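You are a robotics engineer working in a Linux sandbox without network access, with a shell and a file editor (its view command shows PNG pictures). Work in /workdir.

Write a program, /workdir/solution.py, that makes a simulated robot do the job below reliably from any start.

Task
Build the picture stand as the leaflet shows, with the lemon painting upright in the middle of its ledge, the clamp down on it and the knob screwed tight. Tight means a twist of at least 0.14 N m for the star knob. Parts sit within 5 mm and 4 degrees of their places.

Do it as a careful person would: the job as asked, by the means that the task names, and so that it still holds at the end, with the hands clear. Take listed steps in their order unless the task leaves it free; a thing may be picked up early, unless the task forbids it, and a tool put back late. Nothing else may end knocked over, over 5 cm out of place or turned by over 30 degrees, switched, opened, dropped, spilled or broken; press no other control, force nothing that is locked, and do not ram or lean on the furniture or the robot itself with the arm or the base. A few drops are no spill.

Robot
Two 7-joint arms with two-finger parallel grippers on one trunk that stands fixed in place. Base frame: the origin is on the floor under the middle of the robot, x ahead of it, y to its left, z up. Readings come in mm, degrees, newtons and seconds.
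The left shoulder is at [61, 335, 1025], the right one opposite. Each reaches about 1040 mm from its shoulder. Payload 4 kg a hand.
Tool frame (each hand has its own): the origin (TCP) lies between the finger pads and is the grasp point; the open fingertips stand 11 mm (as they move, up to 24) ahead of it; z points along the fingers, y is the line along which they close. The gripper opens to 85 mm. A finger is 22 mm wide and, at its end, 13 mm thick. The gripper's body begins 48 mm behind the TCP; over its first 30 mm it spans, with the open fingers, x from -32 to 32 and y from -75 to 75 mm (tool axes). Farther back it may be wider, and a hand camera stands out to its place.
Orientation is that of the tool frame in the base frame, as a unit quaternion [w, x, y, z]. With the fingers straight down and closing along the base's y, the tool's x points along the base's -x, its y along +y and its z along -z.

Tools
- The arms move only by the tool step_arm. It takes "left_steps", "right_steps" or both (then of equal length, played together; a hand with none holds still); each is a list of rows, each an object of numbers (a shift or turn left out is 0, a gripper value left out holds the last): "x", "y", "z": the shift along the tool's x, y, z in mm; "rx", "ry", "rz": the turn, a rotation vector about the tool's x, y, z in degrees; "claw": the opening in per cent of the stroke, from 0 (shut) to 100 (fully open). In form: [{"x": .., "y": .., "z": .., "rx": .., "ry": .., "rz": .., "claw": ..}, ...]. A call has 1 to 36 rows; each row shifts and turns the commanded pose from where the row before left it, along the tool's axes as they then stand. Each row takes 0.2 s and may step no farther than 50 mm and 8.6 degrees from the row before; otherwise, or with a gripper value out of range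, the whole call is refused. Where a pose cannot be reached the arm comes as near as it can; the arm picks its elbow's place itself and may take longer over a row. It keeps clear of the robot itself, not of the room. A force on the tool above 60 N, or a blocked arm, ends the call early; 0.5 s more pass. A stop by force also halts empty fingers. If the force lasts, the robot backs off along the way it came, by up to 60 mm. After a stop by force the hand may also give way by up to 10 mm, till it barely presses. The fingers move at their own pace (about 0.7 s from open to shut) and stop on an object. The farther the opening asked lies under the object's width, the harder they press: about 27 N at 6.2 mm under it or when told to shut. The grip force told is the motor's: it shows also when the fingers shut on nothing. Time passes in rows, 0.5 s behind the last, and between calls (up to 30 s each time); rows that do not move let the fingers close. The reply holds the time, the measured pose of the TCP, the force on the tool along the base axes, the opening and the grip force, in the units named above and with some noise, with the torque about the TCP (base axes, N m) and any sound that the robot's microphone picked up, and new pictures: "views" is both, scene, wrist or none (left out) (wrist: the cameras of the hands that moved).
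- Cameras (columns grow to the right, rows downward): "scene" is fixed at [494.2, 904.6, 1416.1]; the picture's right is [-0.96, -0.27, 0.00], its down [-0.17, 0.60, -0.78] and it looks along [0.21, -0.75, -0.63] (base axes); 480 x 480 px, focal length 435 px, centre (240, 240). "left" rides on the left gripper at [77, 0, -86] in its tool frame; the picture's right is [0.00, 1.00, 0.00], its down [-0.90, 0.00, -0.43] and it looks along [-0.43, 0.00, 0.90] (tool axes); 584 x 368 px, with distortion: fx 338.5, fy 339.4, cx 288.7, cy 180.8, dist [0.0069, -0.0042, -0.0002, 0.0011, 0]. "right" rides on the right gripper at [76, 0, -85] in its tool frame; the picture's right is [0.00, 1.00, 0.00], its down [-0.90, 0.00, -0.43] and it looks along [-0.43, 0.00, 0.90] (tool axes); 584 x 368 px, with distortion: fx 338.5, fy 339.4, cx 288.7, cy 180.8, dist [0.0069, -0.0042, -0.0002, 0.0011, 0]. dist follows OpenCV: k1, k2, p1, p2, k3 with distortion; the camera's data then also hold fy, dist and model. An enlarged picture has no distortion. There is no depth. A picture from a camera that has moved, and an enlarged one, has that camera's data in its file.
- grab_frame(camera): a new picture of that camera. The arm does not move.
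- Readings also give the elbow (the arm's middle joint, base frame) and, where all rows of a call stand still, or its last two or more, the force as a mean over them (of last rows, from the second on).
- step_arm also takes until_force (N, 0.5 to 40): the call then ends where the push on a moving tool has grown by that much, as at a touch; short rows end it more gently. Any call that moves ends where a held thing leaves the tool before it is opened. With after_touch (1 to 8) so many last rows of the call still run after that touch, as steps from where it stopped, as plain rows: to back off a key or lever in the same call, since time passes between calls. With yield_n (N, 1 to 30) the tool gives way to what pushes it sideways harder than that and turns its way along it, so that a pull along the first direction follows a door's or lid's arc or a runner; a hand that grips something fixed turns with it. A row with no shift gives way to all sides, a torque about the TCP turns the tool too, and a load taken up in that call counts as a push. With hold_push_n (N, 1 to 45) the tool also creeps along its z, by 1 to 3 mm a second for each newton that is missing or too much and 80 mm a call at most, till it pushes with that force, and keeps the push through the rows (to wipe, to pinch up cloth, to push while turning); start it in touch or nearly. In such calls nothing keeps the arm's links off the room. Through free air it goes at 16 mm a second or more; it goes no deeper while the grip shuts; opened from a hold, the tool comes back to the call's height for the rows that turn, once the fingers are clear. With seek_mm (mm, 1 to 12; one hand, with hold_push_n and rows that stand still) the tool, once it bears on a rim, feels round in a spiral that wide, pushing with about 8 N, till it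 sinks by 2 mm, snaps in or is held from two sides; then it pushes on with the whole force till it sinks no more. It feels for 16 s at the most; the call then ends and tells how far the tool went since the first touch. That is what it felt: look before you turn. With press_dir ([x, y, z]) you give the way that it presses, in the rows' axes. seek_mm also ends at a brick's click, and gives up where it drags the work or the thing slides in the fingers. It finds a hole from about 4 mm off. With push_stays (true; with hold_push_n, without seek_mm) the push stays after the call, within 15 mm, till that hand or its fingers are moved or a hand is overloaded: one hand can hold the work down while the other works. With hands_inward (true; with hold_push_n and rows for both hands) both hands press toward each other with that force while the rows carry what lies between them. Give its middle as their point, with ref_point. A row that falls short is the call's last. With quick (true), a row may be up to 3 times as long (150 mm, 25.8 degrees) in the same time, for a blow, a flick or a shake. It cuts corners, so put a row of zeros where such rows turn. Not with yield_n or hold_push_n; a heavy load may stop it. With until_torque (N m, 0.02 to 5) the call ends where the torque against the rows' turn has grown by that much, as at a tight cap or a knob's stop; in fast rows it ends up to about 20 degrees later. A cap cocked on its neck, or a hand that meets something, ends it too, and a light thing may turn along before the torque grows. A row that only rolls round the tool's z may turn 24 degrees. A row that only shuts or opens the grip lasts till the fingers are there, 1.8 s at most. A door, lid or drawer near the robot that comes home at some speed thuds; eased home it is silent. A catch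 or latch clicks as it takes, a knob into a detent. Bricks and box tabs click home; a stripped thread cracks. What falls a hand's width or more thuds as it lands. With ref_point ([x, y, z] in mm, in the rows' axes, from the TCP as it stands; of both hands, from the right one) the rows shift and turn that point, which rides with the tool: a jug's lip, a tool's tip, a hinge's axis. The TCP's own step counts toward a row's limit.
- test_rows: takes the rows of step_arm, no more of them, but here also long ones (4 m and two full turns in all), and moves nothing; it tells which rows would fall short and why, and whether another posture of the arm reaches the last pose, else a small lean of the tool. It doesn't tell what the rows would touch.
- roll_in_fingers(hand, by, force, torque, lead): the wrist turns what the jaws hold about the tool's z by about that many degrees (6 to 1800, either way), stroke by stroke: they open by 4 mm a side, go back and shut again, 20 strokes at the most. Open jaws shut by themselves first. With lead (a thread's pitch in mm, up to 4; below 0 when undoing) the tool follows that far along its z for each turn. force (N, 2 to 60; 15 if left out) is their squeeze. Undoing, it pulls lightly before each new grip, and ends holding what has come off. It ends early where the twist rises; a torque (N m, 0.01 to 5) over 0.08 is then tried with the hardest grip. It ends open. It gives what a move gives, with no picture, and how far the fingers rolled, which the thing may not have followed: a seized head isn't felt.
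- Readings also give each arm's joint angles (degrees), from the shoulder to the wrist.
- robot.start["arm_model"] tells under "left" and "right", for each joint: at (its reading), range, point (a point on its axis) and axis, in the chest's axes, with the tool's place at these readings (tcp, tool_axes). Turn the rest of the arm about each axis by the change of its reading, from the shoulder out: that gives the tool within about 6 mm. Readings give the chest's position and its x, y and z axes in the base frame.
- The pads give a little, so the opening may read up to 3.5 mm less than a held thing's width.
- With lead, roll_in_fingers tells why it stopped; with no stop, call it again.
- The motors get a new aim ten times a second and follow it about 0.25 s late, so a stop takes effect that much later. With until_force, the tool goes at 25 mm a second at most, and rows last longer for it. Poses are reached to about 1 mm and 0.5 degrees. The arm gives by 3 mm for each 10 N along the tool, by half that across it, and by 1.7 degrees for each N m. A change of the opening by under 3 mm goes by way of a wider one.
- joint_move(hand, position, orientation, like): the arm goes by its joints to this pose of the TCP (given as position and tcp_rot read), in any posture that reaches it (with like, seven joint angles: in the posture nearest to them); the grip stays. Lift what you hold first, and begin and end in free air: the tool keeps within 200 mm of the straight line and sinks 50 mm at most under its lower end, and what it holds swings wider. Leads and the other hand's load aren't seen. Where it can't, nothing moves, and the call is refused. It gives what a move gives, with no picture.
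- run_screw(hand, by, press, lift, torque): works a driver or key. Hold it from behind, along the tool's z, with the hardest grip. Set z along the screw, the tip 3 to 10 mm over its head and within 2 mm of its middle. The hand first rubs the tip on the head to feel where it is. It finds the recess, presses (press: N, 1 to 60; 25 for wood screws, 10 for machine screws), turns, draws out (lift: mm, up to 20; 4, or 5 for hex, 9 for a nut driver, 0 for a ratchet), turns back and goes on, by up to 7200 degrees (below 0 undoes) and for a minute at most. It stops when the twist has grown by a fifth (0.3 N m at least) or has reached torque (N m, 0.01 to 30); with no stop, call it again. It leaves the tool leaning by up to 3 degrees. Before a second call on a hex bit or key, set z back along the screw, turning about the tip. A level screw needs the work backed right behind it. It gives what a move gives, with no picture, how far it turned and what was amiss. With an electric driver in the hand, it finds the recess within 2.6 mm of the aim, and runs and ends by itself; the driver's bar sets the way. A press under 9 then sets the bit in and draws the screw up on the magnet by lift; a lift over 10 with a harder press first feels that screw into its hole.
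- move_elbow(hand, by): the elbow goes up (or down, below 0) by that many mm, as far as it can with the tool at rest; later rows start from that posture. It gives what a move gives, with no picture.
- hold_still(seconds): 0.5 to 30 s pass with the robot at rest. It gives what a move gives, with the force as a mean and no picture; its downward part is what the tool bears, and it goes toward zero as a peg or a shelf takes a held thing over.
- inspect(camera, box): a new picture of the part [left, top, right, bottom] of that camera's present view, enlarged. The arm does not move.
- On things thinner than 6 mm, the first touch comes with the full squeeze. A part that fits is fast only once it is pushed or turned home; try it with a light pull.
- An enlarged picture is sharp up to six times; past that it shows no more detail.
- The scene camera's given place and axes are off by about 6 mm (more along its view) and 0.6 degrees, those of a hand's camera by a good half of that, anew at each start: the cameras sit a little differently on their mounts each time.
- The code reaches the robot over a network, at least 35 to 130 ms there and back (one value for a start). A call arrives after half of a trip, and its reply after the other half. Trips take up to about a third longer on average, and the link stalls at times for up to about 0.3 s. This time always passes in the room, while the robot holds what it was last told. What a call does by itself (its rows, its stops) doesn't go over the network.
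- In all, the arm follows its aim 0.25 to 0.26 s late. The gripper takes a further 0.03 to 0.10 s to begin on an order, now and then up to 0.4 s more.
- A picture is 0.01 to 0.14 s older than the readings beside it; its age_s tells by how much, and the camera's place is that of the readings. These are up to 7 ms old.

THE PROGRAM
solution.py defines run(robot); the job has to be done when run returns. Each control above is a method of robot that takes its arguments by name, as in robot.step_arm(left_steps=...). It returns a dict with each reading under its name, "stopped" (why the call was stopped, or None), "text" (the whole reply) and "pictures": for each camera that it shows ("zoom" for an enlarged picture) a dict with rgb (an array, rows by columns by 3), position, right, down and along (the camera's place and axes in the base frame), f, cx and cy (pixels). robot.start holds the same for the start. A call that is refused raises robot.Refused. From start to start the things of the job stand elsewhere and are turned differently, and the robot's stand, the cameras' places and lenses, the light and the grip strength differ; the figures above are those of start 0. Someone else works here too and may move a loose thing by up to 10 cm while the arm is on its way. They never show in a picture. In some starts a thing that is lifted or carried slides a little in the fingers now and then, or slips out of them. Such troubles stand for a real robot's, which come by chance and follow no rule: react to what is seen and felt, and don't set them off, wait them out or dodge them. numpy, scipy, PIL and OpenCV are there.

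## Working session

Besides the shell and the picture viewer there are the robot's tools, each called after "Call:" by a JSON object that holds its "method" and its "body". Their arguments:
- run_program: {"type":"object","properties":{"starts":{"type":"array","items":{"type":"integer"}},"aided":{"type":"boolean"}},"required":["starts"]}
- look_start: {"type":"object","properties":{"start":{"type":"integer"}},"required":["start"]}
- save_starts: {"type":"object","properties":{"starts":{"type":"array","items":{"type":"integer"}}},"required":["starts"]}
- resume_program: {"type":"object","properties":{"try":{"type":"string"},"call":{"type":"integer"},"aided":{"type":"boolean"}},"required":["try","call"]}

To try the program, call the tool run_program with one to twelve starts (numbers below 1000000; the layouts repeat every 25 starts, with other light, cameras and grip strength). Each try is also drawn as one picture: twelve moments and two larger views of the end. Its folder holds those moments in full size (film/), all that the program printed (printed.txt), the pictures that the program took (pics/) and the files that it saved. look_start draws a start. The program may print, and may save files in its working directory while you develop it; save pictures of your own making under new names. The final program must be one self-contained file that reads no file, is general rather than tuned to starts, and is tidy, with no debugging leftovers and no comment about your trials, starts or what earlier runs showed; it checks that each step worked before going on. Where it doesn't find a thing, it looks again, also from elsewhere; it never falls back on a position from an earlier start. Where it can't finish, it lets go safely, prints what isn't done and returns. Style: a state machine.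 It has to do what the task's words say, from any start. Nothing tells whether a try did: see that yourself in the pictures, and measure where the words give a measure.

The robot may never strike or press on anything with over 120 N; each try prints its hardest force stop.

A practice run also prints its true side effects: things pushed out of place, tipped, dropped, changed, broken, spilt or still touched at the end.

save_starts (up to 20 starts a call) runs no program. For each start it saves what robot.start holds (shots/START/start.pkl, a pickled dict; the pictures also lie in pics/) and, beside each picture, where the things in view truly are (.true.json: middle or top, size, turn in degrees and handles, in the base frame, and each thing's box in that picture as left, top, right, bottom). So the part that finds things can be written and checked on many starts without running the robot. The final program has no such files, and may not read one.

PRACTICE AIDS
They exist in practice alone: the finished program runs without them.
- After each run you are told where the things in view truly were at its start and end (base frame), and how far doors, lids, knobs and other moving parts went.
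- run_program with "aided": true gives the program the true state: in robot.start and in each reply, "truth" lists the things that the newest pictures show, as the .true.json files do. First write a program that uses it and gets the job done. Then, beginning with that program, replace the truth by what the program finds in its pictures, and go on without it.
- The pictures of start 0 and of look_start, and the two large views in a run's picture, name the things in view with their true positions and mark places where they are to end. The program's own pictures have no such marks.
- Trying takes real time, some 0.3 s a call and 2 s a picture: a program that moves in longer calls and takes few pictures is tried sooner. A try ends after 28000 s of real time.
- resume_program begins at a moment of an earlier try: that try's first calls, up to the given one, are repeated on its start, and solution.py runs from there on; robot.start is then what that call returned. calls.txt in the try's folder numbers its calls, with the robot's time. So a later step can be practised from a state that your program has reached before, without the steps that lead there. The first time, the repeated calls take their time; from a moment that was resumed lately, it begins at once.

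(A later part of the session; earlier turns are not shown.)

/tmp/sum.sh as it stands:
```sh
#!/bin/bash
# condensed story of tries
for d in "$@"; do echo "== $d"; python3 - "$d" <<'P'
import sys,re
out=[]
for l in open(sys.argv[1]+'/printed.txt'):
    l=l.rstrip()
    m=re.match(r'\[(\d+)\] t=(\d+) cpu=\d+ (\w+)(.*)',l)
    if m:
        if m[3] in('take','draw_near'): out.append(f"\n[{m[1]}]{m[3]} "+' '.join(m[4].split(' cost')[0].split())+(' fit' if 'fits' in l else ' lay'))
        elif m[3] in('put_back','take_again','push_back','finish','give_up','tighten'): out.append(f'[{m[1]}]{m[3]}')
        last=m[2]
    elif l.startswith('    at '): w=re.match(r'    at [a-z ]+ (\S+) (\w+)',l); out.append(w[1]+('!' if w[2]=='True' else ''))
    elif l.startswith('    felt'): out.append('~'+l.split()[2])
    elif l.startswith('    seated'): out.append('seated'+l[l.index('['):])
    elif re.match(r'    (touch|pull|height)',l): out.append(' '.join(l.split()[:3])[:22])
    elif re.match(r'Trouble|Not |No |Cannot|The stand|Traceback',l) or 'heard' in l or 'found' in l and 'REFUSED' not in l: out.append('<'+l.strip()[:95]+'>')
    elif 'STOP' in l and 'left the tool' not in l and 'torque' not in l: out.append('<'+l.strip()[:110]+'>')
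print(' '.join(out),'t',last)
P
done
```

```bash
cd /workdir; /tmp/sum.sh runs/028_start{14,15,17,18,19,21,22,23} | cut -c1-420; grep -v ^site /tmp/syn2.txt | cut -c1-300
```

```text
== runs/028_start14

[33]take base left lay 
[65]take mast left fit 20.2 5.0 1.1! seated[2. 1.] 
[112]take right post left fit 20.9 3.3 0.7! seated[1.1 1.2] 
[160]take left post left fit 25.5! ~17.8 3.7 0.2! seated[0.6 0.9] 
[225]take ledge left lay 
[260]take ledge left fit 240.8 11.3 1.4! seated[0.4 0.4] 
[304]take rail left fit 107.1 27.4 25.8 11.5 4.3 -0.0! seated[3.2 0.4] 
[361]draw_near painting right lay 
[386]take painting right fit 2.7 -0.8 seated[0.7 2.1] 
[426]take clamp right fit 68.5 3.6 0.2 seated[3.1 1.5] 
[468]take knob right fit touch True -2.9 pull False -4.8 [513]tighten height -7.3 None height -9.25 None height -10.04 the [535]finish <The stand is built and the knob is tight> t 1268
== runs/028_start15
<[55] found clamp [901.  48. 769.] up [-0. -1.  0.]> <[74] found clamp [901.  40. 769.] up [-0. -1.  0.]> <[94] found clamp [900.  87. 767.] up [-0.   -0.16  0.99]> 
[94]take clamp right lay 
[125]take mast left fit 26.6! ~16.0 3.4 0.4! seated[3.7 1. ] 
[177]take right post left fit 20.7 4.0 0.3 seated[1.3 1.2] 
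[226]take left post left fit 24.4! ~18.4 3.7 -0.7 seated[1.3 1.1] 
[280]take ledge right lay 
[311]take ledge right fit 241.2 4.7 -0.4 seated[0.7 0.2] 
[358]take rail left fit <Trouble: the fingers stand at 0 mm on the rail> <Trouble: the right arm was stopped on its way: stopped (left hand): the held thing left the too> <[383] found rail [713. 473. 749.] up [ 0. -0.  1.]> 
[383]take rail left fit 107.3 27.7 26.3 12.3 3.9 0.5! seated[2.1 0.6] 
[436]draw_near painting right lay 
[459]take painting left fit 3.9 -0.2 seated[1.1 1.4] 
[502]take clamp right lay 
[532]take clamp left fit <Trouble: the clamp did not come up> <[559] found clamp [635. 386. 769.] up [-0. -1. -0.]> 
[559]take clamp left fit 68.7 5.5 -0.1 seated[3.1 1. ] 
[599]take knob right fit touch True -3.9 pull False -5.0 [644]tighten height -7.3 None height -9.36 None height -10.63 the [666]finish <The stand is built and the knob is tight> t 1588
== runs/028_start17

[32]take base right lay <Trouble: the base is no longer where it was> <[47] found base [737.   7. 766.] up [-0.  0.  1.]> 
[47]take base right lay 
[76]take mast left fit 20.8 4.1 0.7! seated[3.5 0.9] 
[123]take right post left fit <[141] heard thud> <Trouble: the left arm was stopped on its way: stopped (left hand): the held thing left the tool> <Cannot find the right post> [259]give_up <Not done: fitting the right post, fitting the left post, fitting the ledge, fitting the rail, f> t 618
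== runs/028_start18

[32]take mast left fit 20.6 3.6 0.6! seated[1.3 1.2] 
[78]take right post left fit 20.3 4.8 0.4! seated[0.5 0.5] 
[130]take left post left fit 19.9 4.7 0.2! seated[2.5 1.3] 
[180]take ledge left fit 242.5 3.2 0.5! seated[0.8 0.1] 
[226]take rail left fit 107.8 29.0 25.7 11.6 4.5 0.6! seated[3.  0.5] 
[283]draw_near painting right lay 
[307]take painting left fit 2.8 0.0! seated[0.6 1.9] 
[347]take clamp right lay 
[383]take clamp right fit 67.9 3.1 0.5 seated[2.9 1.8] 
[429]take knob right fit touch False -3.9 pull False -5.0 [475]tighten height -7.53 None height -9.97 None height -10.36 the [497]finish <The stand is built and the knob is tight> t 1164
== runs/028_start19

[32]take base left lay 
[62]take mast left fit 19.8 4.7 0.6! seated[2.4 1. ] 
[111]take right post left fit 25.7! ~13.6 3.3 0.3! seated[2.3 1.4] 
[160]take left post left fit 27.1! ~17.8 3.7 -0.2 seated[0.4 1. ] 
[211]take ledge left fit 243.2 5.0 0.5! seated[0.3 0.1] 
[260]take rail left fit 106.7 28.4 24.8 12.5 3.2 0.3 seated[2.3 0.5] 
[317]draw_near painting right lay 
[341]take painting right fit 2.9 0.2 seated[0.6 1.6] 
[380]take clamp right fit 69.7 4.5 0.4 seated[2.9 1.7] 
[421]take knob right fit touch False -3.8 pull False -4.8 [465]tighten height -7.25 None height -9.82 None height -10.04 the [487]push_back [496]finish <The stand is built and the knob is tight> t 1123
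== runs/028_start21

[32]take clamp left lay 
[62]take base right lay 
[93]take mast left fit <Trouble: the base is not where it was> <[117] found base [679. -39. 766.] up [-0.  0.  1.]> 19.7 4.3 0.7 seated[2.4 1. ] 
[153]take right post left fit 24.8! ~14.4 3.4 -0.1 seated[0.6 0.9] 
[204]take left post left fit 21.0 5.2 0.2 seated[0.5 0.7] 
[256]take ledge left fit 241.3 4.0 0.3 seated[0.7 0.3] 
[305]take rail left lay 
[335]take rail left lay 
[364]take rail left lay 
[392]take rail left lay 
[421]take rail left lay 
[449]take rail left lay 
[477]take rail left lay 
[506]take rail left lay 
[535]take rail left lay <No way to go on with the rail> [563]give_up <Not done: fitting the rail, fitting the painting, fitting the clamp, fitting the knob, tighteni> t 1072
== runs/028_start22

[32]take base left lay 
[61]take mast left fit 19.9 4.3 0.4! seated[2.1 0.6] 
[108]take right post left fit <Trouble: the right post is no longer where it was> <[129] found right post [587. 223. 748.] up [ 0. -1.  0.]> 
[129]take right post left fit 20.8 3.6 0.2! seated[1.8 0.8] 
[174]take left post left fit 19.9 4.3 -0.2 seated[1.  0.8] 
[227]take ledge right lay 
[259]take ledge left fit <Trouble: the ledge is no longer where it was> <[282] found ledge [ 585. -318.  758.] up [0. 0. 1.]> 
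[282]take ledge left fit 242.2 3.3 0.1! seated[1.  0.2] 
[327]take rail left fit 107.8 28.0 26.5 11.7 3.9 0.8 seated[2.6 0.4] 
[385]draw_near painting right lay 
[409]take painting left fit 4.4 -0.3! seated[0.2 1.9] 
[450]take clamp right fit 68.8 1.9 0.3 seated[1.9 1.7] 
[492]take knob right fit touch False -3.7 pull False -4.9 [536]tighten height -7.43 None height -9.22 None height -10.07 the [558]finish <The stand is built and the knob is tight> t 1225
== runs/028_start23
<[53] found clamp [833. -35. 769.] up [ 0. -1. -0.]> <[76] found clamp [834. -38. 769.] up [ 0. -1. -0.]> 
[76]take clamp left lay 
[107]take base right lay 
[137]take mast left fit 20.4 4.0 0.3 seated[1.1 0.7] 
[185]take right post left fit 21.7 3.5 0.2 seated[1.3 1.2] 
[233]take left post left fit 25.4! ~14.4 5.1 -0.3! seated[0.6 0.9] 
[281]take ledge right lay 
[315]take ledge left fit 241.0 3.2 0.7! seated[0.7 0.4] 
[360]take rail left fit 106.5 28.4 25.4 11.2 2.8 0.4 seated[2.2 0.4] 
[417]draw_near painting right lay 
[439]take painting right fit 4.9 0.8! seated[1.  1.8] 
[479]take clamp left fit 69.6 3.1 0.5! seated[2.6 1.3] 
[522]take knob right fit touch False -3.9 pull False -4.7 [567]tighten height -7.43 None height -9.89 None height -10.18 the [589]push_back [600]finish <The stand is built and the knob is tight> t 1404
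== 115 [645. 135.] -87 25s [rail->l82 [702. 664.]] base r13 mast l78 right l27 left  l70 ledge l20 rail l40 [DRAW r21 tip 10 by [0. 0.] -26 grasp [  8.   0. 160.] 13s] paint r49 clamp r32 knob r56 44
== 123 [645.  15.] -87 55s [mast->l52 [706. 301.]] [rail->l87 [795. 375.]] base r14 mast l25 right l36 left  l38 [ledge->r42 [ 646. -371.]] ledge r24 rail l26 [DRAW r19 tip 10 by [-34.  24.] 26 grasp [-12.   0. 164.] 19s] paint l103 clamp r17 knob r35 98
== 126 [625. 107.] -83 42s base l8 mast l46 right l27 left  l67 [ledge->r30 [ 618. -230.]] ledge l17 rail l42 [DRAW r40 tip 18 by [0. 0.] -26 grasp [ 42.   0. 164.] 12s] paint r56 clamp r28 knob r33 71
== 127 [625. 127.] -83 32s [rail->l85 [773. 626.]] base r13 mast l61 right l28 left  l71 [ledge->r33 [ 570. -252.]] ledge l19 rail l37 [DRAW r53 tip 25 by [-20.   0.] 26 grasp [ -0.   0. 169.] 13s] paint l75 clamp r42 knob r39 79
== 128 [625.  55.] -83 34s base l13 mast l27 right l27 left  l52 [ledge->l29 [623. 336.]] ledge l22 rail l42 [DRAW r32 tip 18 by [-34.   0.] 26 grasp [ -8.   0. 167.] 13s] paint l67 clamp r21 knob r34 67
== 129 [625. 143.] -83 38s [mast->l77 [549. -90.]] base l10 mast r26 right l28 left  l78 [ledge->r34 [ 618. -230.]] ledge l20 rail l28 [DRAW l73 tip 18 by [-20.   0.] 26 grasp [-102.    0.  164.] 10s] paint l71 clamp r64 knob r61 73
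== 130 [625.  27.] -97 31s base l3 mast l44 right l27 left  l63 [ledge->r28 [ 616. -432.]] ledge r13 rail r40 [DRAW r28 tip 18 by [0. 0.] -26 grasp [ 12.   0. 164.] 8s] paint r41 clamp r34 knob r32 54
== 131 [618. -65.] -97 47s [clamp->r165 [ 793. -153.]] base r5 mast l30 right l28 left  l39 [ledge->r33 [ 646. -567.]] ledge r23 rail r35 [DRAW r44 tip 25 by [-34.  24.] 26 grasp [ -8.   0. 167.] 11s] paint l122 clamp r81 knob r40 85
== 132 [625.  67.] -83 32s base l8 mast l30 right l27 left  l54 [ledge->r31 [ 646. -467.]] ledge r16 rail l27 [DRAW r50 tip 25 by [-20.   0.] 26 grasp [ -0.   0. 169.] 7s] paint l70 clamp r22 knob r37 57
== 133 [645. 107.] -87 28s base l7 mast l56 right l27 left  l65 [ledge->r33 [ 623. -172.]] ledge r14 rail l30 [DRAW r19 tip 10 by [0. 0.] -13 grasp [ 12.   0. 164.] 7s] paint r48 clamp r14 knob r34 57
== 134 [625. 147.] -83 37s [mast->l58 [531. 610.]] base r14 mast l56 right l38 left  l79 ledge l20 rail l46 [DRAW r17 tip 10 by [0. 0.] -26 grasp [ 12.   0. 164.] 14s] paint r54 clamp r12 knob r31 69
== 135 [630. -89.] -90 100s [clamp->r148 [ 800. -499.]] base r9 mast l43 right l37 left  l27 [ledge->r39 [ 646. -441.]] ledge r27 rail l35 [DRAW r67 tip 25 by [-100.   24.] -52 grasp [ -4.   0. 168.] 19s] paint r72 clamp r46 knob r73 PUSH r9 left (np.float64(37.528922025032685), np.float64(15.599999
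== 136 [625.  83.] -83 47s base l5 mast l33 right l27 left  l61 ledge l16 rail l41 [DRAW r27 tip 18 by [0. 0.] -26 grasp [ 12.   0. 164.] 8s] paint r44 [clamp->l31 [604. 420.]] clamp l15 knob r70 81
== 137 [645.  23.] -87 30s base r4 mast l40 right l48 left  l40 [ledge->r26 [ 598. -302.]] ledge l15 rail l28 [DRAW r36 tip 18 by [-34.   0.] -26 grasp [  8.   0. 167.] 7s] paint r54 [clamp->r37 [636. 324.]] clamp l14 knob r33 67
== 138 [625.  55.] -83 33s [clamp->l40 [616. 555.]] base l8 mast l27 right l32 left  l53 ledge l14 rail l34 [DRAW r24 tip 10 by [0. 0.] -26 grasp [ 12.   0. 164.] 9s] paint r44 clamp l16 [knob->r46 [ 743. -245.]] knob r51 67
== 139 [625. 167.] -83 36s [mast->l61 [658. 714.]] base l11 mast l54 right l30 [left post->l50 [694. 438.]] left  l41 [ledge->r30 [ 646. -371.]] ledge r14 rail l33 [DRAW l38 tip 10 by [0. 0.] 13 grasp [-87.   0. 164.] 8s] paint l66 clamp r12 knob r50 98
== 140 [625.  59.] -83 23s base l13 mast l47 right l27 left  l52 ledge l15 rail l27 [DRAW r30 tip 18 by [0. 0.] -26 grasp [ 12.   0. 164.] 10s] paint r51 clamp r21 knob r36 36
== 141 [625.  23.] -83 39s base l8 mast l50 right l27 left  l42 ledge l33 [rail->l44 [664. 435.]] rail l23 [DRAW r46 tip 25 by [0. 0.] 26 grasp [ -4.   0. 168.] 9s] paint l63 [clamp->l78 [604. 388.]] clamp l13 knob r44 88
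== 142 [656.  68.] -82 34s base l3 mast l28 right l26 left  l42 ledge l14 rail l43 [DRAW r20 tip 10 by [0. 0.] -26 grasp [  8.   0. 167.] 17s] paint r81 clamp r19 knob r32 56
== 143 [644. -62.] -92 81s [clamp->r50 [544. 342.]] base r3 mast l26 right l31 left  l30 [ledge->r30 [ 646. -567.]] ledge r18 [rail->l35 [616. 182.]] rail r39 [DRAW r28 tip 18 by [-34.   0.] 26 grasp [ -8.   0. 167.] 82s] paint l83 clamp l12 knob r47 397
== 144 [630.  83.] -90 162s [mast->l65 [531. 597.]] base l8 mast l50 right l27 left  l69 [ledge->r31 [ 646. -467.]] ledge r14 rail l63 [DRAW r31 tip 18 by [0. 0.] 26 grasp [ -6.   0. 162.] 19s] paint l77 clamp r13 knob r30 259
== 145 [625. 131.] -83 178s [mast->l92 [610. 682.]] base l8 mast l55 right l27 left  l72 ledge l19 rail l34 [DRAW r42 tip 25 by [-34.  24.] -26 grasp [  8.   0. 167.] 48s] paint r60 clamp r18 knob r31 299
```

```bash
cd /workdir; cat dev/j_find.py dev/i_fit.py
```

```text
# ------------------------------------------------------------ finding things

DIRECTIONS = 16
LEMON_SPOTS = {"lemon": ((-35, 48), (35, 48), (0, 72)), "teal": ((-70, 130), (70, 130), (40, 145), (-40, 145)),
               "cloth": ((-85, 12), (85, 12))}


def table_colour(pictures, table):
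    grid = Grid(560.0, 900.0, -420.0, 600.0, 8.0)
    return np.median(np.concatenate([
        p.from_above(p.tone, grid, table)[p.from_above(p.unblocked(), grid, table, cv2.INTER_NEAREST) > 0]
        for p in pictures]), 0)


def colour_of(picture, material, blur=1.0):
    """An image in which the material stands out from the table, and a mask of where it may be."""
    ratio = cv2.GaussianBlur(picture.tone, (0, 0), blur) / picture.arm.table_colour + 0.02
    light, blue = ratio.mean(2), ratio[..., 2] / ratio[..., 0]
    if material == "beech":
        return np.log(light), (light > 1.06) & (blue < 1.13)
    if material == "walnut":
        purple = np.log(ratio[..., 0] * ratio[..., 2] / ratio[..., 1] ** 2)
        return 6.0 * np.clip(purple, 0.0, 0.06), (purple > 0.025) & (blue < 1.11)
    if material == "plastic":
        return np.log(blue), (light < 1.15) & (blue > 1.17) & (blue < 1.42)
    if material == "canvas":
        return np.clip((blue - 1.3) / 0.2, 0.0, 1.0) * light ** 2 * 0.5, blue > 1.35
    masks = {"teal": blue > 1.4, "lemon": blue < 0.75, "cloth": (blue > 1.07) & (blue < 1.35),
             "paper": (light > 1.15) & (blue > 1.13), "off table": blue > 1.09}
    return light, masks[material]


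class Overhead:
    """Where a material and its edges lie on level planes, by the vote of several pictures."""

    def __init__(self, pictures, grid, material, hiders=None):
        self.grid, self.layers, self.sources = grid, {}, []
        for picture in pictures:
            scale = (picture.pose[2, 3] - TABLE_HEIGHT + 40.0) / picture.f
            contrast, mask = colour_of(picture, material, float(np.clip(0.6 * grid.step / scale, 0.8, 6.0)))
            seen = picture.unblocked(hiders) > 0
            self.sources.append((picture, np.dstack([contrast, mask, seen]).astype(np.float32)))

    def layer(self, z):
        """Edge strength by outward direction, the material's share, and the number of views."""
        z = 4.0 * round(z / 4.0)
        if z not in self.layers:
            total = np.zeros((4,) + self.grid.shape, np.float32)
            for picture, image in self.sources:
                contrast, mask, seen = cv2.split(picture.from_above(image, self.grid, z))
                seen = cv2.erode((seen > 0.99).astype(np.float32), np.ones((3, 3)))
                gx, gy = (-cv2.Sobel(contrast, cv2.CV_32F, *order, scale=0.125) for order in ((0, 1), (1, 0)))
                norm = np.sqrt(gx ** 2 + gy ** 2 + 0.03 ** 2)
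                total += seen * np.stack([gx / norm, gy / norm, mask, seen])
            gx, gy, share = total[:3] / np.maximum(total[3], 1.0)
            size = np.hypot(gx, gy) + 1e-6
            angles = np.arange(DIRECTIONS) * 2 * np.pi / DIRECTIONS
            edges = [np.maximum(gx * float(np.cos(a)) + gy * float(np.sin(a)), 0) ** 3 / size ** 2 for a in angles]
            self.layers[z] = [cv2.dilate(e, np.ones((2, 2))) for e in edges], share, total[3]
        return self.layers[z]


def top_outline(shape, rest):
    """Points of a resting shape's outline from above, with outward angles and weights."""
    rows = shape.rows
    n1, n2, tangent = (rows[:, k:k + 3] @ rest[:3, :3].T for k in (6, 9, 3))
    outward = unit(np.cross(tangent, EZ))
    outward *= np.sign((outward * (n1 + n2)).sum(1, keepdims=True))
    points = apply(rest, rows[:, :3]) + rows[:, 12:13] * (outward + 0.5 * EZ)
    keep = (np.maximum(n1[:, 2], n2[:, 2]) > 0.3) & (np.minimum(n1[:, 2], n2[:, 2]) < 0.1)
    keep &= (np.abs(tangent[:, 2]) < 0.7) & (np.abs((outward * (n1 + n2)).sum(1)) > 0.3)
    beside = points + 2.5 * outward
    beside[:, 2] = -5.0
    keep &= ~hidden(1e5 * EZ, beside, shape.boxes.at(rest))
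    points, angle = points[keep], np.arctan2(outward[keep, 1], outward[keep, 0])
    side = np.round(angle / (np.pi / 2) + 0.01).astype(int) % 4
    chosen = [np.flatnonzero(side == k) for k in range(4)]
    chosen = [c[np.linspace(0, len(c) - 1, min(len(c) // 2 + 1, 12)).astype(int)] for c in chosen if len(c)]
    return [(points[c], angle[c]) for c in chosen]


def likely_poses(part, rest, overhead, table, count=6):
    """The best matches of a resting part's outline, as (score, pose)."""
    grid, sides = overhead.grid, top_outline(part.shape, rest)
    period = 360.0
    for twin in part.lookalikes:
        R = (rest @ twin @ inv(rest))[:3, :3]
        if R[2, 2] > 0.99 and abs(heading(R)) > 1.0:
            period = min(period, abs(heading(R)))
    reach = max(np.linalg.norm(points[:, :2], axis=1).max() for points, _ in sides)
    yaws = np.linspace(0.0, period, int(np.radians(period) * max(reach, 35.0) / (2.2 * grid.step)) + 1)[:-1]
    pad, (h, w) = int(reach / grid.step) + 4, grid.shape
    padded = {}

    def shifted(z, index, xy):
        key = round(z / 4.0), index
        if key not in padded:
            edges, share, _ = overhead.layer(z)
            padded[key] = np.pad(share if index is None else edges[index], pad)
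        r, c = np.round(xy / grid.step).astype(int) + pad
        return padded[key][r:r + h, c:c + w]

    peaks = []
    for yaw in yaws:
        R = rot(EZ, yaw)[:2, :2]
        edge, inside = np.ones((h, w), np.float32), np.zeros((h, w), np.float32)
        for points, angles in sides:
            angles = angles + np.radians(yaw)
            bins = np.round(angles * DIRECTIONS / (2 * np.pi)).astype(int) % DIRECTIONS
            spots, heights = points[:, :2] @ R.T, table + points[:, 2]
            inner = spots - 4.5 * np.c_[np.cos(angles), np.sin(angles)]
            edge *= 0.15 + sum(shifted(*v) for v in zip(heights, bins, spots)) / len(spots)
            inside += sum(shifted(z, None, xy) for z, xy in zip(heights[::3], inner[::3])) / len(inner[::3])
        score = (edge ** (1.0 / len(sides)) - 0.15) * (0.3 + 0.7 * inside / len(sides))
        for _ in range(3):
            _, best, _, (c, r) = cv2.minMaxLoc(score)
            peaks.append((best, *grid.place(r - 0.5, c - 0.5), yaw))
            cv2.circle(score, (c, r), int(15.0 / grid.step), 0.0, -1)
    kept = []
    for peak in sorted(peaks, reverse=True):
        if len(kept) < count and all(np.hypot(peak[1] - k[1], peak[2] - k[2]) > 14.0
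                                     or abs(wrap((peak[3] - k[3]) * 360.0 / period)) * period / 360.0 > 20.0
                                     for k in kept):
            kept.append(peak)
    return [(score, frame((x, y, table), rot(EZ, yaw)) @ rest) for score, x, y, yaw in kept]


def lemons_seen(T, pictures, blockers):
    """From -1 to 1: how well the colours on the painting's face agree with the pose T."""
    votes = []
    for picture, solids in zip(pictures, blockers):
        eye = picture.pose[:3, 3]
        if unit(apply(inv(T), eye) - 80.0 * EZ)[1] > -0.2:
            continue
        for material, spots in LEMON_SPOTS.items():
            points = apply(T, [(x, -9.0, z) for x, z in spots])
            pixels = picture.project(points)[0]
            pixels = pixels[picture.inside(pixels, 3.0) & ~hidden(eye, points, solids)].round().astype(int)
            if len(pixels):
                votes += list(2.0 * colour_of(picture, material)[1][pixels[:, 1], pixels[:, 0]] - 1.0)
    return sum(votes) / (len(votes) + 2.0)


def on_table(shape, T, shift_spread=4.0):
    """The freedom of a shape that lies on the table."""
    return Freedom(frame(apply(T, shape.middle)),
                   (shift_spread, shift_spread, 0, 0, 0, 1.5 + 50.0 * shift_spread / shape.size))


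def telling(shape, T=np.eye(4)):
    """From 0 to 1 for each axis: how well a turn about it shows in the shape at the pose T."""
    extent = np.ptp(apply(T, shape.boxes.corners()), axis=0)
    return np.minimum((extent @ extent - extent ** 2) / 170.0 ** 2, 1.0)


def refit(part, T, pictures, things, reach=6.0):
    """The body of a part that lies as in the pose T, and near it."""
    starts, bodies = [T], []
    if in_its_rest(part, T):
        starts += [stood_up(T) @ shift(z=z) @ turn(EX, lean) @ shift(z=-z) for z in (8, 160) for lean in (3.5, -3.5)]
    for start in starts:
        lean = [Freedom(start, (0, 0, 0, 1.0, 0, 0))] if len(starts) > 1 else []
        bodies.append(Body(part.shape, start, on_table(part.shape, start), *lean))
        fit_bodies(bodies[-1:], pictures, things, reach)
        if bodies[-1].support > 0.7:
            break
    return max(bodies, key=lambda body: body.support)


def refit_propped(part, T, pictures, things):
    """The body of a part that is near the pose T and may be tilted any way."""
    spread = np.r_[np.full(3, 6.0), 2.0 + 6.0 * telling(part.shape) ** 0.25]
    body = Body(part.shape, T, Freedom(T @ frame(part.shape.middle), spread))
    fit_bodies([body], pictures, things, 9.0)
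    return body


def locate(part, pictures, overhead, rests, things, table, fit=refit, tries=5):
    """The best reading of where a part lies, clear of the known things, as (quality, pose)."""
    candidates = [c for rest in rests for c in likely_poses(part, rest, overhead, table, 8 if len(rests) < 9 else 3)]
    candidates.sort(key=lambda c: -c[0])
    candidates = [(score, T) for score, T in candidates if gap(part.shape.boxes.at(T[None]), things)[0] > -8.0]
    results = [(0.0, None)]
    for score, T in candidates[:tries]:
        if score < max(0.2, 0.6 * candidates[0][0]):
            break
        body = fit(part, T, pictures, things)
        pose, quality = body.pose, np.sqrt(score * body.support) * min(1.0, body.seen / 60.0)
        if part.material == "canvas":
            blockers = [Boxes.join([p.blockers, things]) for p in pictures]
            agreement, k = max((lemons_seen(pose @ twin, pictures, blockers), -k)
                               for k, twin in enumerate(part.lookalikes))
            pose, quality = pose @ part.lookalikes[-k], quality * (0.8 + 0.3 * agreement)
        if gap(part.shape.boxes.at(pose[None]), things)[0] > -5.0:
            results.append((quality, pose))
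    print("   ", part.name, [round(float(r[0]), 2) for r in results[1:]])  # DEV
    return max(results, key=lambda r: r[0])


def locate_upset(part, pictures, overhead, things, table):
    """As locate, for a part that has fallen and may have come to lie on something."""
    flat = locate(part, pictures, overhead, part.rests, things, table, tries=8)
    if flat[0] > 0.75:
        return flat
    rests = part.rests + [T for rest in part.rests for T in part.shape.propped_poses(rest)]
    quality, pose = locate(part, pictures, overhead, rests, things, table, refit_propped, 16)
    propped = pose is not None and gap(part.shape.boxes.at(pose[None]), things)[0] < 5.0
    return (quality, pose) if quality > flat[0] + (0.04 if propped else 0.12) else flat


def survey_room(room, pictures):
    """Finds the table's front edge, the wall at its right end and the leaflet's foot."""
    grid = Grid(380.0, 1200.0, -800.0, 800.0, 4.0)
    xs = grid.place(np.arange(grid.shape[0]), np.zeros(grid.shape[0]))[:, 0]
    ys = grid.y0 + 4.0 * np.arange(grid.shape[1])
    _, off, views_seen = Overhead(pictures, grid, "off table").layer(room.table)

    def border(places, share, seen):
        """Where, along the places, what isn't the table gives way to the table."""
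        vote = np.cumsum((2.0 * share - 1.0) * np.minimum(seen, 20.0))
        return places[np.argmax(vote)] + grid.step / 2 if vote.max() > 40.0 else None

    seen = views_seen > 0
    middle = seen & (np.abs(ys - 50.0) < 450.0)
    room.front = border(xs[xs < 700], *(v[xs < 700] for v in share_of(off, middle, 1))) or room.front
    band = seen & ((xs > room.front + 30.0) & (xs < 900.0))[:, None]
    wall = border(ys[ys < -400], *(v[ys < -400] for v in share_of(off, band, 0)))
    room.wall = room.wall if wall is None else wall + 5.0
    paper = Overhead(pictures, grid, "paper").layer(room.table)[1] > 0.7
    paper &= (xs > 760.0)[:, None] & (ys > room.wall + 200.0)
    paper = ndimage.binary_opening(ndimage.binary_closing(paper, iterations=2), iterations=2)
    labels, n = ndimage.label(paper)
    if n:
        sheet = labels == 1 + np.argmax(np.bincount(labels.ravel())[1:])
        foot = np.c_[xs[sheet.argmax(0)], ys][sheet.any(0)]
        room.place_leaflet(foot)


def share_of(values, where, axis):
    count = where.sum(axis)
    return (values * where).sum(axis) / np.maximum(count, 1), count


# ----------------------------------------------------------- model fitting

def visible_edges(shape, T, picture, blockers, spacing=4.0):
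    """Edge samples in view: model points, model tangents, whether outline, and length in mm."""
    camera = picture.pose
    eye = apply(inv(T), camera[:3, 3])
    pixel = np.linalg.norm(eye - shape.middle) / picture.f
    stride = max(1, int(spacing * pixel / 1.5))
    rows = shape.rows[stride // 2::stride]
    core, tangent, n1, n2, radius = rows[:, :3], rows[:, 3:6], rows[:, 6:9], rows[:, 9:12], rows[:, 12:13]
    view = unit(eye - core)
    f1, f2 = (view * n1).sum(1), (view * n2).sum(1)
    crease = (f1 > 0.06) & (f2 > 0.06)
    side = unit(np.cross(tangent, view))
    side *= np.sign((side * (n1 + n2)).sum(1, keepdims=True))
    normal = np.where(crease[:, None], unit(n1 + n2), side)
    points = core + radius * normal
    keep = np.maximum(f1, f2) > 0.0
    keep &= ~(crease & ((radius[:, 0] > 2.5) | ((n1 * n2).sum(1) > 0.5)))
    keep &= np.abs((tangent * view).sum(1)) < 0.95
    placed = apply(T, points)
    keep &= picture.inside(picture.project(placed, camera)[0], 5.0) & (placed[:, 2] > TABLE_HEIGHT + 3.5)
    index = np.flatnonzero(keep)
    index = index[~hidden(eye, points[index] + 1.2 * view[index], shape.boxes, 1.0)]
    index = index[~hidden(camera[:3, 3], apply(T, points[index] + 1.2 * view[index]), blockers, 0.3)]
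    return points[index], tangent[index], ~crease[index], rows[index, 13] * stride


def edge_candidates(picture, pixels, along, normals, reach):
    """Offsets in pixels and strengths of the three best edges across each sample."""
    offsets = np.arange(-reach - 3, reach + 4, dtype=float)
    spots = (pixels[:, None, None] + normals[:, None, None] * offsets[:, None]
             + along[:, None, None] * np.array([-3.0, -1.0, 1.0, 3.0])[:, None, None]).astype(np.float32)
    spots = spots.reshape(len(pixels), -1, 2)
    profile = cv2.remap(picture.tone, spots, None, cv2.INTER_LINEAR, borderMode=cv2.BORDER_REPLICATE)
    profile = profile.reshape(len(pixels), 4, -1, 3).mean(1)
    slope = (profile[:, 3:-1] - profile[:, 1:-3]) * 0.75 + (profile[:, 4:] - profile[:, :-4]) * 0.125
    chroma = slope - slope.mean(2, keepdims=True)
    g = np.sqrt((slope ** 2).mean(2) + 6.0 * (chroma ** 2).mean(2))
    left, middle, right = g[:, :-2], g[:, 1:-1], g[:, 2:]
    strength = np.where((middle >= left) & (middle > right), middle, 0.0)
    fine = offsets[3:-3] + 0.5 * (left - right) / np.minimum(left - 2 * middle + right, -1e-6)
    best = np.argsort(-strength, 1)[:, :3]
    return np.take_along_axis(fine, best, 1), np.take_along_axis(strength, best, 1)


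class Freedom:
    """A small unknown motion about a pivot frame; spread holds its six deviations (mm, degrees)."""

    def __init__(self, pivot, spread):
        self.pivot, self.spread = pivot, np.maximum(np.asarray(spread, float), 1e-3)
        self.back, self.x = np.linalg.inv(pivot), np.zeros(6)

    def change(self):
        return self.pivot @ frame(self.x[:3], rot(self.x[3:])) @ self.back

    def slopes(self, points, normals):
        lever = np.cross(points - self.pivot[:3, 3], normals)
        return np.c_[normals @ self.pivot[:3, :3], np.radians(lever) @ self.pivot[:3, :3]]


class Body:
    """A shape whose pose is fitted.

    Seen is the length of its edges in view and support the share that the pictures bear out;
    weakest is that share for the edges that fix it along its worst axis.
    """

    def __init__(self, shape, start, *freedoms):
        self.shape, self.start, self.freedoms = shape, start, freedoms
        self.support = self.weakest = self.seen = 0.0

    @property
    def pose(self):
        T = self.start
        for freedom in self.freedoms[::-1]:
            T = freedom.change() @ T
        return T


class Evidence:
    """The edges found in one picture near where a body's pose predicts them."""

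    def __init__(self, body, picture, wobble, blockers, reach):
        self.body, self.picture, self.wobble = body, picture, wobble
        T = wobble.change() @ body.pose
        self.points, tangents, outline, self.length = visible_edges(body.shape, T, picture, blockers)
        if len(self.points) < 4:
            return
        placed = apply(T, self.points)
        pixels, depth = picture.project(placed)
        along = unit(picture.project(apply(T, self.points + 0.5 * tangents))[0] - pixels)
        self.normals, self.scale = along[:, ::-1] * (1, -1), depth / picture.f
        span = int(np.clip(reach / np.median(self.scale), 3, 45))
        offsets, strength = edge_candidates(picture, pixels, along, self.normals, span)
        self.found = (pixels * self.normals).sum(1)[:, None] + offsets
        self.quality = strength ** 2 / (strength ** 2 + 0.025 ** 2) * (strength > 0.008)
        self.quality *= 0.5 + 0.5 * strength / (strength.max(1, keepdims=True) + 1e-6)
        self.sigma = np.hypot(np.where(outline, 0.2, 0.4), 0.35 * self.scale)
        across = np.c_[self.normals, -(self.normals * (pixels - picture.centre)).sum(1) / picture.f]
        across = across @ picture.pose[:3, :3].T
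        self.slopes = {f: f.slopes(placed, across) for f in (wobble, *body.freedoms)}
        self.counts = (self.length * np.where(outline, 1.0, 0.5))[:, None] * (across @ T[:3, :3]) ** 2

    def pull(self, slack):
        """Miss in mm, likeness and weight of each sample, with the candidates judged at the given slack."""
        pixels = self.picture.project(apply(self.wobble.change() @ self.body.pose, self.points))[0]
        miss = (self.found - (pixels * self.normals).sum(1)[:, None]) * self.scale[:, None]
        like = self.quality / (1.0 + (miss / np.hypot(slack, 1.5 * self.sigma)[:, None]) ** 2 / 2) ** 2
        best = like.argmax(1)[:, None]
        miss, like = (np.take_along_axis(v, best, 1)[:, 0] for v in (miss, like))
        return miss, like, like * self.length / 15.0 / (self.sigma ** 2 + 0.25 * slack ** 2)


def fit_bodies(bodies, pictures, hiders, reach=6.0):
    """Fits the bodies' freedoms to the pictures' edges; each viewpoint may be a little off."""
    wobbles = {}
    for picture in pictures:
        place = picture.pose[:3, 3]
        same = [w for w in wobbles.values() if np.linalg.norm(w.pivot[:3, 3] - place) < 1.0]
        wobbles[picture] = same[0] if same else Freedom(picture.pose, (0.4, 0.4, 0.4, 0.07, 0.07, 0.07))
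    freedoms = list(dict.fromkeys([f for body in bodies for f in body.freedoms] + list(wobbles.values())))
    slots = {f: np.arange(6 * k, 6 * k + 6) for k, f in enumerate(freedoms)}
    prior = np.concatenate([f.spread for f in freedoms]) ** -2.0
    for window in reach / 2.0 ** np.arange(np.ceil(np.log2(reach)) + 1):
        solids = {body: body.shape.boxes.at(body.pose) for body in bodies}
        evidence = [Evidence(body, picture, wobbles[picture], Boxes.join(
                        [picture.blockers, hiders] + [solids[b] for b in bodies if b is not body]), window + 0.5)
                    for body in bodies for picture in pictures]
        for slack in window * np.array([0.5, 0.35, 0.25, 0.2] if window > 1.0 else [0.4, 0.2, 0.0, 0.0]):
            H, g = np.diag(prior), -prior * np.concatenate([f.x for f in freedoms])
            tally = {body: np.zeros((2, 3)) for body in bodies}
            for item in (item for item in evidence if len(item.points) >= 4):
                miss, like, w = item.pull(slack)
                J, where = np.hstack(list(item.slopes.values())), np.concatenate([slots[f] for f in item.slopes])
                H[np.ix_(where, where)] += (J.T * w) @ J
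                g[where] += (J.T * w) @ miss
                tally[item.body] += like @ item.counts, item.counts.sum(0)
            step = np.linalg.solve(H, g)
            for f in freedoms:
                f.x = f.x + step[slots[f]]
    for body, (support, seen) in tally.items():
        body.support, body.seen = support.sum() / max(seen.sum(), 1.0), seen.sum()
        body.weakest = ((support + 3.0 * body.support) / (seen + 3.0)).min()
```

```bash
cd /workdir; cat dev/f_pic.py dev/g_shape.py; sed -n '/^\[123\]/,/^\[158\]/p' runs/028_start17/printed.txt | cut -c1-200 | head -30; ls runs/028_start17/pics | tr '\n' ' ' | cut -c1-1500
```

```text
# ---------------------------------------------------------------- pictures

class Picture:
    """A hand camera's picture, tied to the pose that the tool had."""

    def __init__(self, data, arm, position, blockers):
        self.arm, self.blockers = arm, blockers
        self.rgb = np.ascontiguousarray(data["rgb"])
        self.height, self.width = self.rgb.shape[:2]
        self.f = float(data["f"])
        self.centre = np.array([data["cx"], data["cy"]]) - 0.5
        if "dist" in data:
            given = np.array([[self.f, 0, self.centre[0]], [0, data["fy"], self.centre[1]], [0, 0, 1]])
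            square = given.copy()
            square[1, 1] = self.f
            maps = cv2.initUndistortRectifyMap(given, np.array(data["dist"], float), None, square,
                                               (self.width, self.height), cv2.CV_32FC1)
            self.rgb = cv2.remap(self.rgb, *maps, cv2.INTER_CUBIC, borderMode=cv2.BORDER_REPLICATE)
        axes = Rotation.from_matrix(np.stack([data[k] for k in ("right", "down", "along")], 1))
        self.tool = frame(position, axes.as_matrix() @ CAMERA_MOUNT[:3, :3].T)
        self.tone = cv2.GaussianBlur(np.sqrt(self.rgb.astype(np.float32) / 255.0), (0, 0), 0.6)

    @property
    def pose(self):
        return self.tool @ self.arm.mount

    def project(self, points, pose=None):
        """Pixels and depths of base-frame points."""
        c = apply(inv(self.pose if pose is None else pose), points)
        depth = np.maximum(c[..., 2], 1e-3)
        return self.centre + self.f * c[..., :2] / depth[..., None], depth

    def rays(self, pixels):
        xy = (pixels - self.centre) / self.f
        return np.concatenate([xy, np.ones(xy.shape[:-1] + (1,))], -1)

    def on_plane(self, pixels, z):
        T = self.pose
        d = self.rays(pixels) @ T[:3, :3].T
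        return T[:3, 3] + d * (z - T[2, 3]) / d[..., 2:]

    def inside(self, pixels, border=0.0):
        return ((pixels >= border) & (pixels <= (self.width - 1 - border, self.height - 1 - border))).all(-1)

    def unblocked(self, hiders=None):
        """Mask of the pixels that neither the robot nor the hiders cover."""
        mask = np.full((self.height, self.width), 255, np.uint8)
        b = self.blockers if hiders is None else Boxes.join([self.blockers, hiders])
        solids = Boxes(b.centre, b.axes, b.half + b.radius[:, None] + 2.0, b.radius)
        for corners in solids.corners().reshape(-1, 8, 3):
            pixels, depth = self.project(corners)
            if depth.min() > 15.0:
                cv2.fillConvexPoly(mask, cv2.convexHull(pixels.clip(-4000, 4000).astype(np.int32)), 0)
        mask[:3] = mask[-3:] = mask[:, :3] = mask[:, -3:] = 0
        return mask

    def from_above(self, image, grid, z, mode=cv2.INTER_LINEAR):
        """The image redrawn on a level plane; rows run along x and columns along y."""
        T = inv(self.pose)
        K = np.array([[self.f, 0, self.centre[0]], [0, self.f, self.centre[1]], [0, 0, 1]])
        plane = np.array([[0, grid.step, grid.x0], [grid.step, 0, grid.y0], [0, 0, z], [0, 0, 1]])
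        H = K @ T[:3] @ plane
        out = cv2.warpPerspective(image, H, grid.shape[::-1], flags=mode | cv2.WARP_INVERSE_MAP)
        rows, columns = np.ogrid[:grid.shape[0], :grid.shape[1]]
        out[H[2, 0] * columns + H[2, 1] * rows + H[2, 2] < 20.0] = 0
        return out


class Grid:
    def __init__(self, x0, x1, y0, y1, step):
        self.x0, self.y0, self.step = x0, y0, step
        self.shape = (int((x1 - x0) / step), int((y1 - y0) / step))

    def place(self, row, column):
        return np.stack([self.x0 + row * self.step, self.y0 + column * self.step], -1)


def grain_matches(pictures, table):
    """Pixels of the same spots of the table's grain in pairs of pictures."""
    grid = Grid(450.0, 1050.0, -700.0, 850.0, 1.0)
    maps = []
    for picture in pictures:
        grey = picture.from_above(picture.tone.mean(2), grid, table, cv2.INTER_CUBIC)
        detail = cv2.GaussianBlur(grey, (0, 0), 0.9) - cv2.GaussianBlur(grey, (0, 0), 4.0)
        detail /= np.sqrt(cv2.GaussianBlur(detail ** 2, (0, 0), 8.0)) + 0.002
        seen = picture.from_above(picture.unblocked(), grid, table, cv2.INTER_NEAREST)
        calm = cv2.blur(np.abs(cv2.GaussianBlur(grey, (0, 0), 2.0) - cv2.GaussianBlur(grey, (0, 0), 6.0)), (5, 5))
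        usable = cv2.erode(seen & ((calm < 0.022) * np.uint8(255)), np.ones((25, 25), np.uint8))
        maps.append((np.clip(128 + 45 * detail, 0, 255).astype(np.uint8), usable))
    matches = []
    for i, j in itertools.combinations(range(len(pictures)), 2):
        spots = cv2.goodFeaturesToTrack(maps[i][0], 150, 0.05, 14, mask=maps[i][1] & maps[j][1], blockSize=11)
        if spots is None:
            continue
        spots = spots[:, 0].astype(int)
        spots = spots[((spots > 30) & (spots < np.array(grid.shape[::-1]) - 31)).all(1)]
        start = []
        for c, r in spots:
            score = cv2.matchTemplate(maps[j][0][r - 30:r + 31, c - 30:c + 31],
                                      maps[i][0][r - 13:r + 14, c - 13:c + 14], cv2.TM_CCOEFF_NORMED)
            _, best, _, (dc, dr) = cv2.minMaxLoc(score)
            if best > 0.65:
                start.append((c, r, c + dc - 17, r + dr - 17))
        if len(start) < 6:
            continue
        a, b = (np.array(start, np.float32)[:, k:k + 2].copy() for k in (0, 2))
        b, found, _ = cv2.calcOpticalFlowPyrLK(maps[i][0], maps[j][0], a, b, winSize=(25, 25), maxLevel=0,
                                               flags=cv2.OPTFLOW_USE_INITIAL_FLOW)
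        pixels = []
        for picture, spot in ((pictures[i], a), (pictures[j], b)):
            xy = grid.place(spot[:, 1], spot[:, 0])[found[:, 0] > 0].astype(float)
            pixels.append(picture.project(np.c_[xy, np.full(len(xy), table)])[0])
        matches.append((pictures[i], pictures[j], *pixels))
    return matches


def calibrate(arms, pictures):
    """Finds where the cameras sit on their mounts; returns the table's height."""
    def residuals(x):
        for arm, v in zip(arms, x[:12].reshape(2, 6)):
            arm.mount = frame(CAMERA_MOUNT[:3, 3] + v[:3], CAMERA_MOUNT[:3, :3] @ rot(v[3:]))
        z = TABLE_HEIGHT + x[12]
        return np.concatenate([(p.on_plane(a, z) - q.on_plane(b, z))[:, :2] for p, q, a, b in matches])

    def solve(x, scales, table_spread):
        spread = np.r_[np.tile([3.0, 3.0, 6.0, 0.5, 0.5, 0.5], 2), table_spread]
        share = np.concatenate([np.full(len(m[2]), 10.0 / (10 + len(m[2]))) for m in matches])
        for scale in scales:
            r = residuals(x)
            J = np.stack([(residuals(x + 0.01 * e) - r).ravel() / 0.01 for e in np.eye(13)], 1)
            w = np.repeat(3.0 * share / (1.0 + (r ** 2).sum(1) / scale ** 2) ** 2, 2)
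            x = x - np.linalg.solve((J.T * w) @ J + np.diag(spread ** -2.0), (J.T * w) @ r.ravel() + x / spread ** 2)
        return x

    x = np.zeros(13)
    for scales in ((8.0, 4.0, 2.0, 1.0, 0.7), (1.0, 0.7, 0.7, 0.7)):
        matches = grain_matches(pictures, TABLE_HEIGHT + x[12])
        if sum(len(m[2]) for m in matches) < 60:
            raise Trouble("too little of the table's grain was seen to calibrate the cameras")
        x = solve(x, scales, 30.0)
        residuals(x)
    free = x[12]
    if abs(x[12]) < 3.0:
        x = solve(x, (0.7, 0.7), 0.02)
    if np.median(np.linalg.norm(residuals(x), axis=1)) > 1.0:
        raise Trouble("the cameras' calibration did not settle")
    print("table", free, np.median(np.linalg.norm(residuals(x), axis=1)), x.round(2))  # DEV
    return TABLE_HEIGHT + x[12]


# ------------------------------------------------------------ part models

class Shape:
    """A rigid model: boxes for collisions and hiding, edge samples for matching pictures."""

    def __init__(self):
        self.boxes = Boxes.of([])
        self.rows = np.zeros((0, 14))

    def edge(self, a, b, n1, n2, radius):
        """A convex edge from a to b between faces with normals n1 and n2, rounded by radius."""
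        a, b, n1, n2 = (np.asarray(v, float) for v in (a, b, n1, n2))
        length = np.linalg.norm(b - a)
        n = int(length / 1.5 + 0.73)
        ends = min(0.3, (min(radius, 3.0) + 0.5) / length) if n > 2 else 0.0
        t = ends + (1 - 2 * ends) * (np.arange(n) + 0.5) / max(n, 1)
        core = a + t[:, None] * (b - a) - radius * (n1 + n2) / (1.0 + n1 @ n2)
        rest = np.r_[unit(b - a), n1, n2, radius, length / max(n, 1)]
        self.rows = np.r_[self.rows, np.c_[core, np.tile(rest, (n, 1))]]

    def outline(self, points, normal, radius, closed=True):
        """The rim of a face; the face lies to the left, seen from outside."""
        points = np.asarray(points, float)
        for a, b in zip(points if closed else points[:-1], np.roll(points, -1, 0)):
            self.edge(a, b, normal, unit(np.cross(b - a, normal)), radius)

    def block(self, span, radius=1.0, T=np.eye(4), edges=True):
        box = Boxes.of([span]).at(T)
        self.boxes = Boxes.join([self.boxes, box])
        c, A, h = box.centre[0], box.axes[0].T, box.half[0]
        for i, s, t in itertools.product(range(3 * edges), (-1, 1), (-1, 1)):
            j, k = (i + 1) % 3, (i + 2) % 3
            middle = c + s * h[j] * A[j] + t * h[k] * A[k]
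            self.edge(middle - h[i] * A[i], middle + h[i] * A[i], s * A[j], t * A[k], radius)

    def hole(self, x, z, half_x, half_y, up, T=np.eye(4)):
        corners = [(x + s * half_x, t * half_y, z) for s, t in ((1, 1), (1, -1), (-1, -1), (-1, 1))]
        self.outline(apply(T, corners[::up]), up * T[:3, 2], 1.5)

    def ring(self, T, radius, inward=False, rounding=0.3):
        a = np.linspace(0, 2 * np.pi, max(12, int(radius * 3)), endpoint=False)[::-1 if inward else 1]
        self.outline(apply(T, radius * 1.01 * np.c_[np.cos(a), np.sin(a), 0 * a]), T[:3, 2], rounding)

    def rod(self, radius, z0, z1):
        side = radius * 0.7
        self.block((-side, side, -side, side, z0, z1), edges=False)
        for s, t in itertools.product((-1, 1), repeat=2):
            self.edge((s * radius, t * radius, z0), (s * radius, t * radius, z1), s * EX, t * EY, radius)

    def taper(self, levels):
        """A tip whose section goes through the levels (z, half width, half thickness)."""
        for (z0, x0, y0), (z1, x1, y1) in zip(levels, levels[1:]):
            self.block((-x1, x1, -y1, y1, z0, z1), edges=False)
            for s, t in itertools.product((-1, 1), repeat=2):
                self.edge((s * x0, t * y0, z0), (s * x1, t * y1, z1),
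                          unit((s * (z1 - z0), 0, x0 - x1)), unit((0, t * (z1 - z0), y0 - y1)), 0.4)
        self.outline([(x1, y1, z1), (-x1, y1, z1), (-x1, -y1, z1), (x1, -y1, z1)], EZ, 0.4)

    def finish(self):
        """Drops the samples that lie on joints between blocks."""
        core, n1, n2, radius = self.rows[:, :3], self.rows[:, 6:9], self.rows[:, 9:12], self.rows[:, 12:13]
        corner = core + radius * (n1 + n2) / (1.0 + (n1 * n2).sum(1, keepdims=True))
        covered = []
        for a, b in ((1, 1), (1, -1), (-1, 1)):
            d = (corner + 0.6 * (a * n1 + b * n2))[:, None] - self.boxes.centre
            covered.append((np.abs(np.einsum("pbi,bij->pbj", d, self.boxes.axes)) < self.boxes.half).all(2).any(1))
        rim = ~covered[0] & ~covered[1] & covered[2]
        self.rows = self.rows[~np.any(covered, 0) | (rim & (radius[:, 0] == 1.5)) | (radius[:, 0] < 0.5)]
        corners = self.boxes.corners()
        self.middle = (corners.min(0) + corners.max(0)) / 2
        self.size = np.linalg.norm(corners - self.middle, axis=1).max()
        return self

    def resting_poses(self, twins):
        """The ways it can lie on a table, centred over the origin, the steadiest first."""
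        points = self.boxes.corners()
        weight = np.average(self.boxes.centre, 0, self.boxes.half.prod(1))
        found = []
        for plane in np.unique(ConvexHull(points).equations.round(4), axis=0):
            down, height = plane[:3], -(plane[:3] @ weight + plane[3])
            if any((twin[:3, :3] @ down) @ other > 0.97 for twin in twins for _, other, _ in found):
                continue
            R = tool_frame((0, 0, 0), -down, np.cross(-down, EX if abs(down[0]) < 0.8 else EY))[:3, :3].T
            foot = ((points - weight) @ R.T)[np.abs(points @ down + plane[3]) < 0.3, :2]
            margin = -ConvexHull(foot, qhull_options="QJ").equations[:, 2].max()
            if margin > 0.11 * height:
                middle = R @ self.middle
                found.append((margin / height, down, frame((-middle[0], -middle[1], -plane[3]), R)))
        return [T for _, _, T in sorted(found, key=lambda f: -f[0])]

    def propped_poses(self, rest):
        """Poses like the resting one, but on top of something or with one side on it."""
        corners = self.boxes.corners()
        found = [moved(rest, height * EZ) for height in (16.0, 32.0, 48.0)]
        for axis, length in zip((EY, EX), np.ptp(apply(rest, corners), axis=0)):
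            for rise, side in itertools.product((15.0, 30.0, 48.0, 70.0, 100.0, 135.0), (1, -1)):
                if rise < 0.85 * length:
                    T = turn(axis, side * np.degrees(np.arcsin(rise / length))) @ rest
                    found.append(moved(T, -np.r_[apply(T, self.middle)[:2], apply(T, corners)[:, 2].min()]))
        return found


[123] t=258 cpu=87 choose_move
[123] t=258 cpu=87 take right post left cost 27 w 20 grasp [  0. -19.  85.] [0. 1. 0.] fits
    [129] confirm right post 383 0.77 0.7 [ 0.2  0.  -0.2  0.  -0.2 -0. ]
    [131] confirm right post 382 0.79 0.73 [-0.3  0.  -0.1  0.   0.  -0. ]
    [133] confirm right post 311 0.73 0.65 [0.4 0.  0.2 0.  0.  0. ]
[136] t=286 cpu=88 carry
    [139] base 0.69 [-0.3 0.1 -0.1]; mast 484 0.60 0.60 [ 0. -0.3 0. -1.1 -0.  0.7]
   [141 joint_move] STOP stopped (left hand): the held thing left the tool; the commanded pose is now the measured one
   [141] heard thud
Trouble: the left arm was stopped on its way: stopped (left hand): the held thing left the tool; the commanded pose is now the measured one
[141] t=296 cpu=90 recover
[142] t=298 cpu=90 search
    [148] base 0.76 [ 0.5 -0.6 0.1]; mast 1423 0.70 0.54 [ 0.2 -0.3 -0.1 -1.  0.  0.1]
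    [148] confirm right post 853 0.11 0.1 [ 602.96 -101.56  767.73  -11.04   10.5   -89.19]
    [158] confirm base 5514 0.77 0.71 [-0.1  0.3 -0.   0.   0.  -0. ]
    [158] confirm left post 860 0.82 0.53 [ 0.1  0.  -0.3  0.  -0.   0. ]
    [158] confirm ledge 966 0.74 0.71 [ 0.4  0.1 -0.  -0.   0.   0.1]
    [158] confirm rail 592 0.78 0.77 [-0.8 -0.2  0.  -0.  -0.  -0.3]
    [158] confirm painting 331 0.79 0.75 [ 0.  -0.1  0.  -0.1 -0.  -0.1]
    [158] confirm clamp 652 0.64 0.57 [ 0.4 -0.   0.2 -0.   0.6  0. ]
    [158] confirm knob 270 0.58 0.49 [-0.5  1.3 -0.  -0.   0.  -2.8]
    [158] confirm block 298 0.59 0.57 [-0.8  1.2  0.  -0.  -0.   0.5]
    right post [0.1, 0.17]
    right post [0.15, 0.28, 0.18, 0.32, 0.17, 0.15, 0.25, 0.15, 0.24, 0.17, 0.16, 0.19, 0.11, 0.15]
    [192] confirm base 8307 0.63 0.6 [-0.3 -0.1 -0.   0.  -0.   0. ]
    [192] confirm left post 1709 0.82 0.58 [-0.3  0.  -0.1 -0.   0.  -0. ]
    [192] confirm ledge 2977 0.87 0.85 [-0.8 -0.3 -0.  -0.   0.  -0.1]
    [192] confirm rail 2362 0.89 0.82 [ 0.1 -0.5 -0.  -0.  -0.   0.1]
    [192] confirm painting 1707 0.87 0.81 [-0.3 -0.3  0.   0.1 -0.  -0.1]
    [192] confirm clamp 2110 0.62 0.6 [-0.7  0.  -0.2 -0.  -0.1 -0. ]
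000_left.json 000_left.png 000_right.json 000_right.png 000_scene.json 000_scene.png 005_right.json 005_right.png 009_right.json 009_right.png 013_right.json 013_right.png 016_right.json 016_right.png 020_right.json 020_right.png 025_left.json 025_left.png 029_left.json 029_left.png 033_left.json 033_left.png 037_left.json 037_left.png 040_left.json 040_left.png 044_right.json 044_right.png 051_right.json 051_right.png 055_right.json 055_right.png 059_right.json 059_right.png 062_right.json 062_right.png 065_right.json 065_right.png 067_right.json 067_right.png 081_left.json 081_left.png 083_right.json 083_right.png 092_left.json 092_left.png 094_right.json 094_right.png 099_left.json 099_left.png 101_left.json 101_left.png 103_left.json 103_left.png 111_right.json 111_right.png 119_left.json 119_left.png 120_right.json 120_right.png 121_zoom.json 121_zoom.png 123_left.json 123_left.png 124_right.json 124_right.png 125_zoom.json 125_zoom.png 130_right.json 130_right.png 131_zoom.json 131_zoom.png 138_left.json 138_left.png 139_right.json 139_right.png 140_zoom.json 140_zoom.png 146_left.json 146_left.png 147_right.json 147_right.png 154_left.json 154_left.png 156_left.json 156_left.png 158_left.json 158_left.png 165_right.json 165_right.png 172_left.json 172_left.png 175_right.json 175_right.png 180_left.json 180_left.png 183_left.json 183_left.png 186_left.json 186_left.png 193_right.json 193_right.png 196_right.json 196_right.png 199_right.json 199_right.png 202_right.json 
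```

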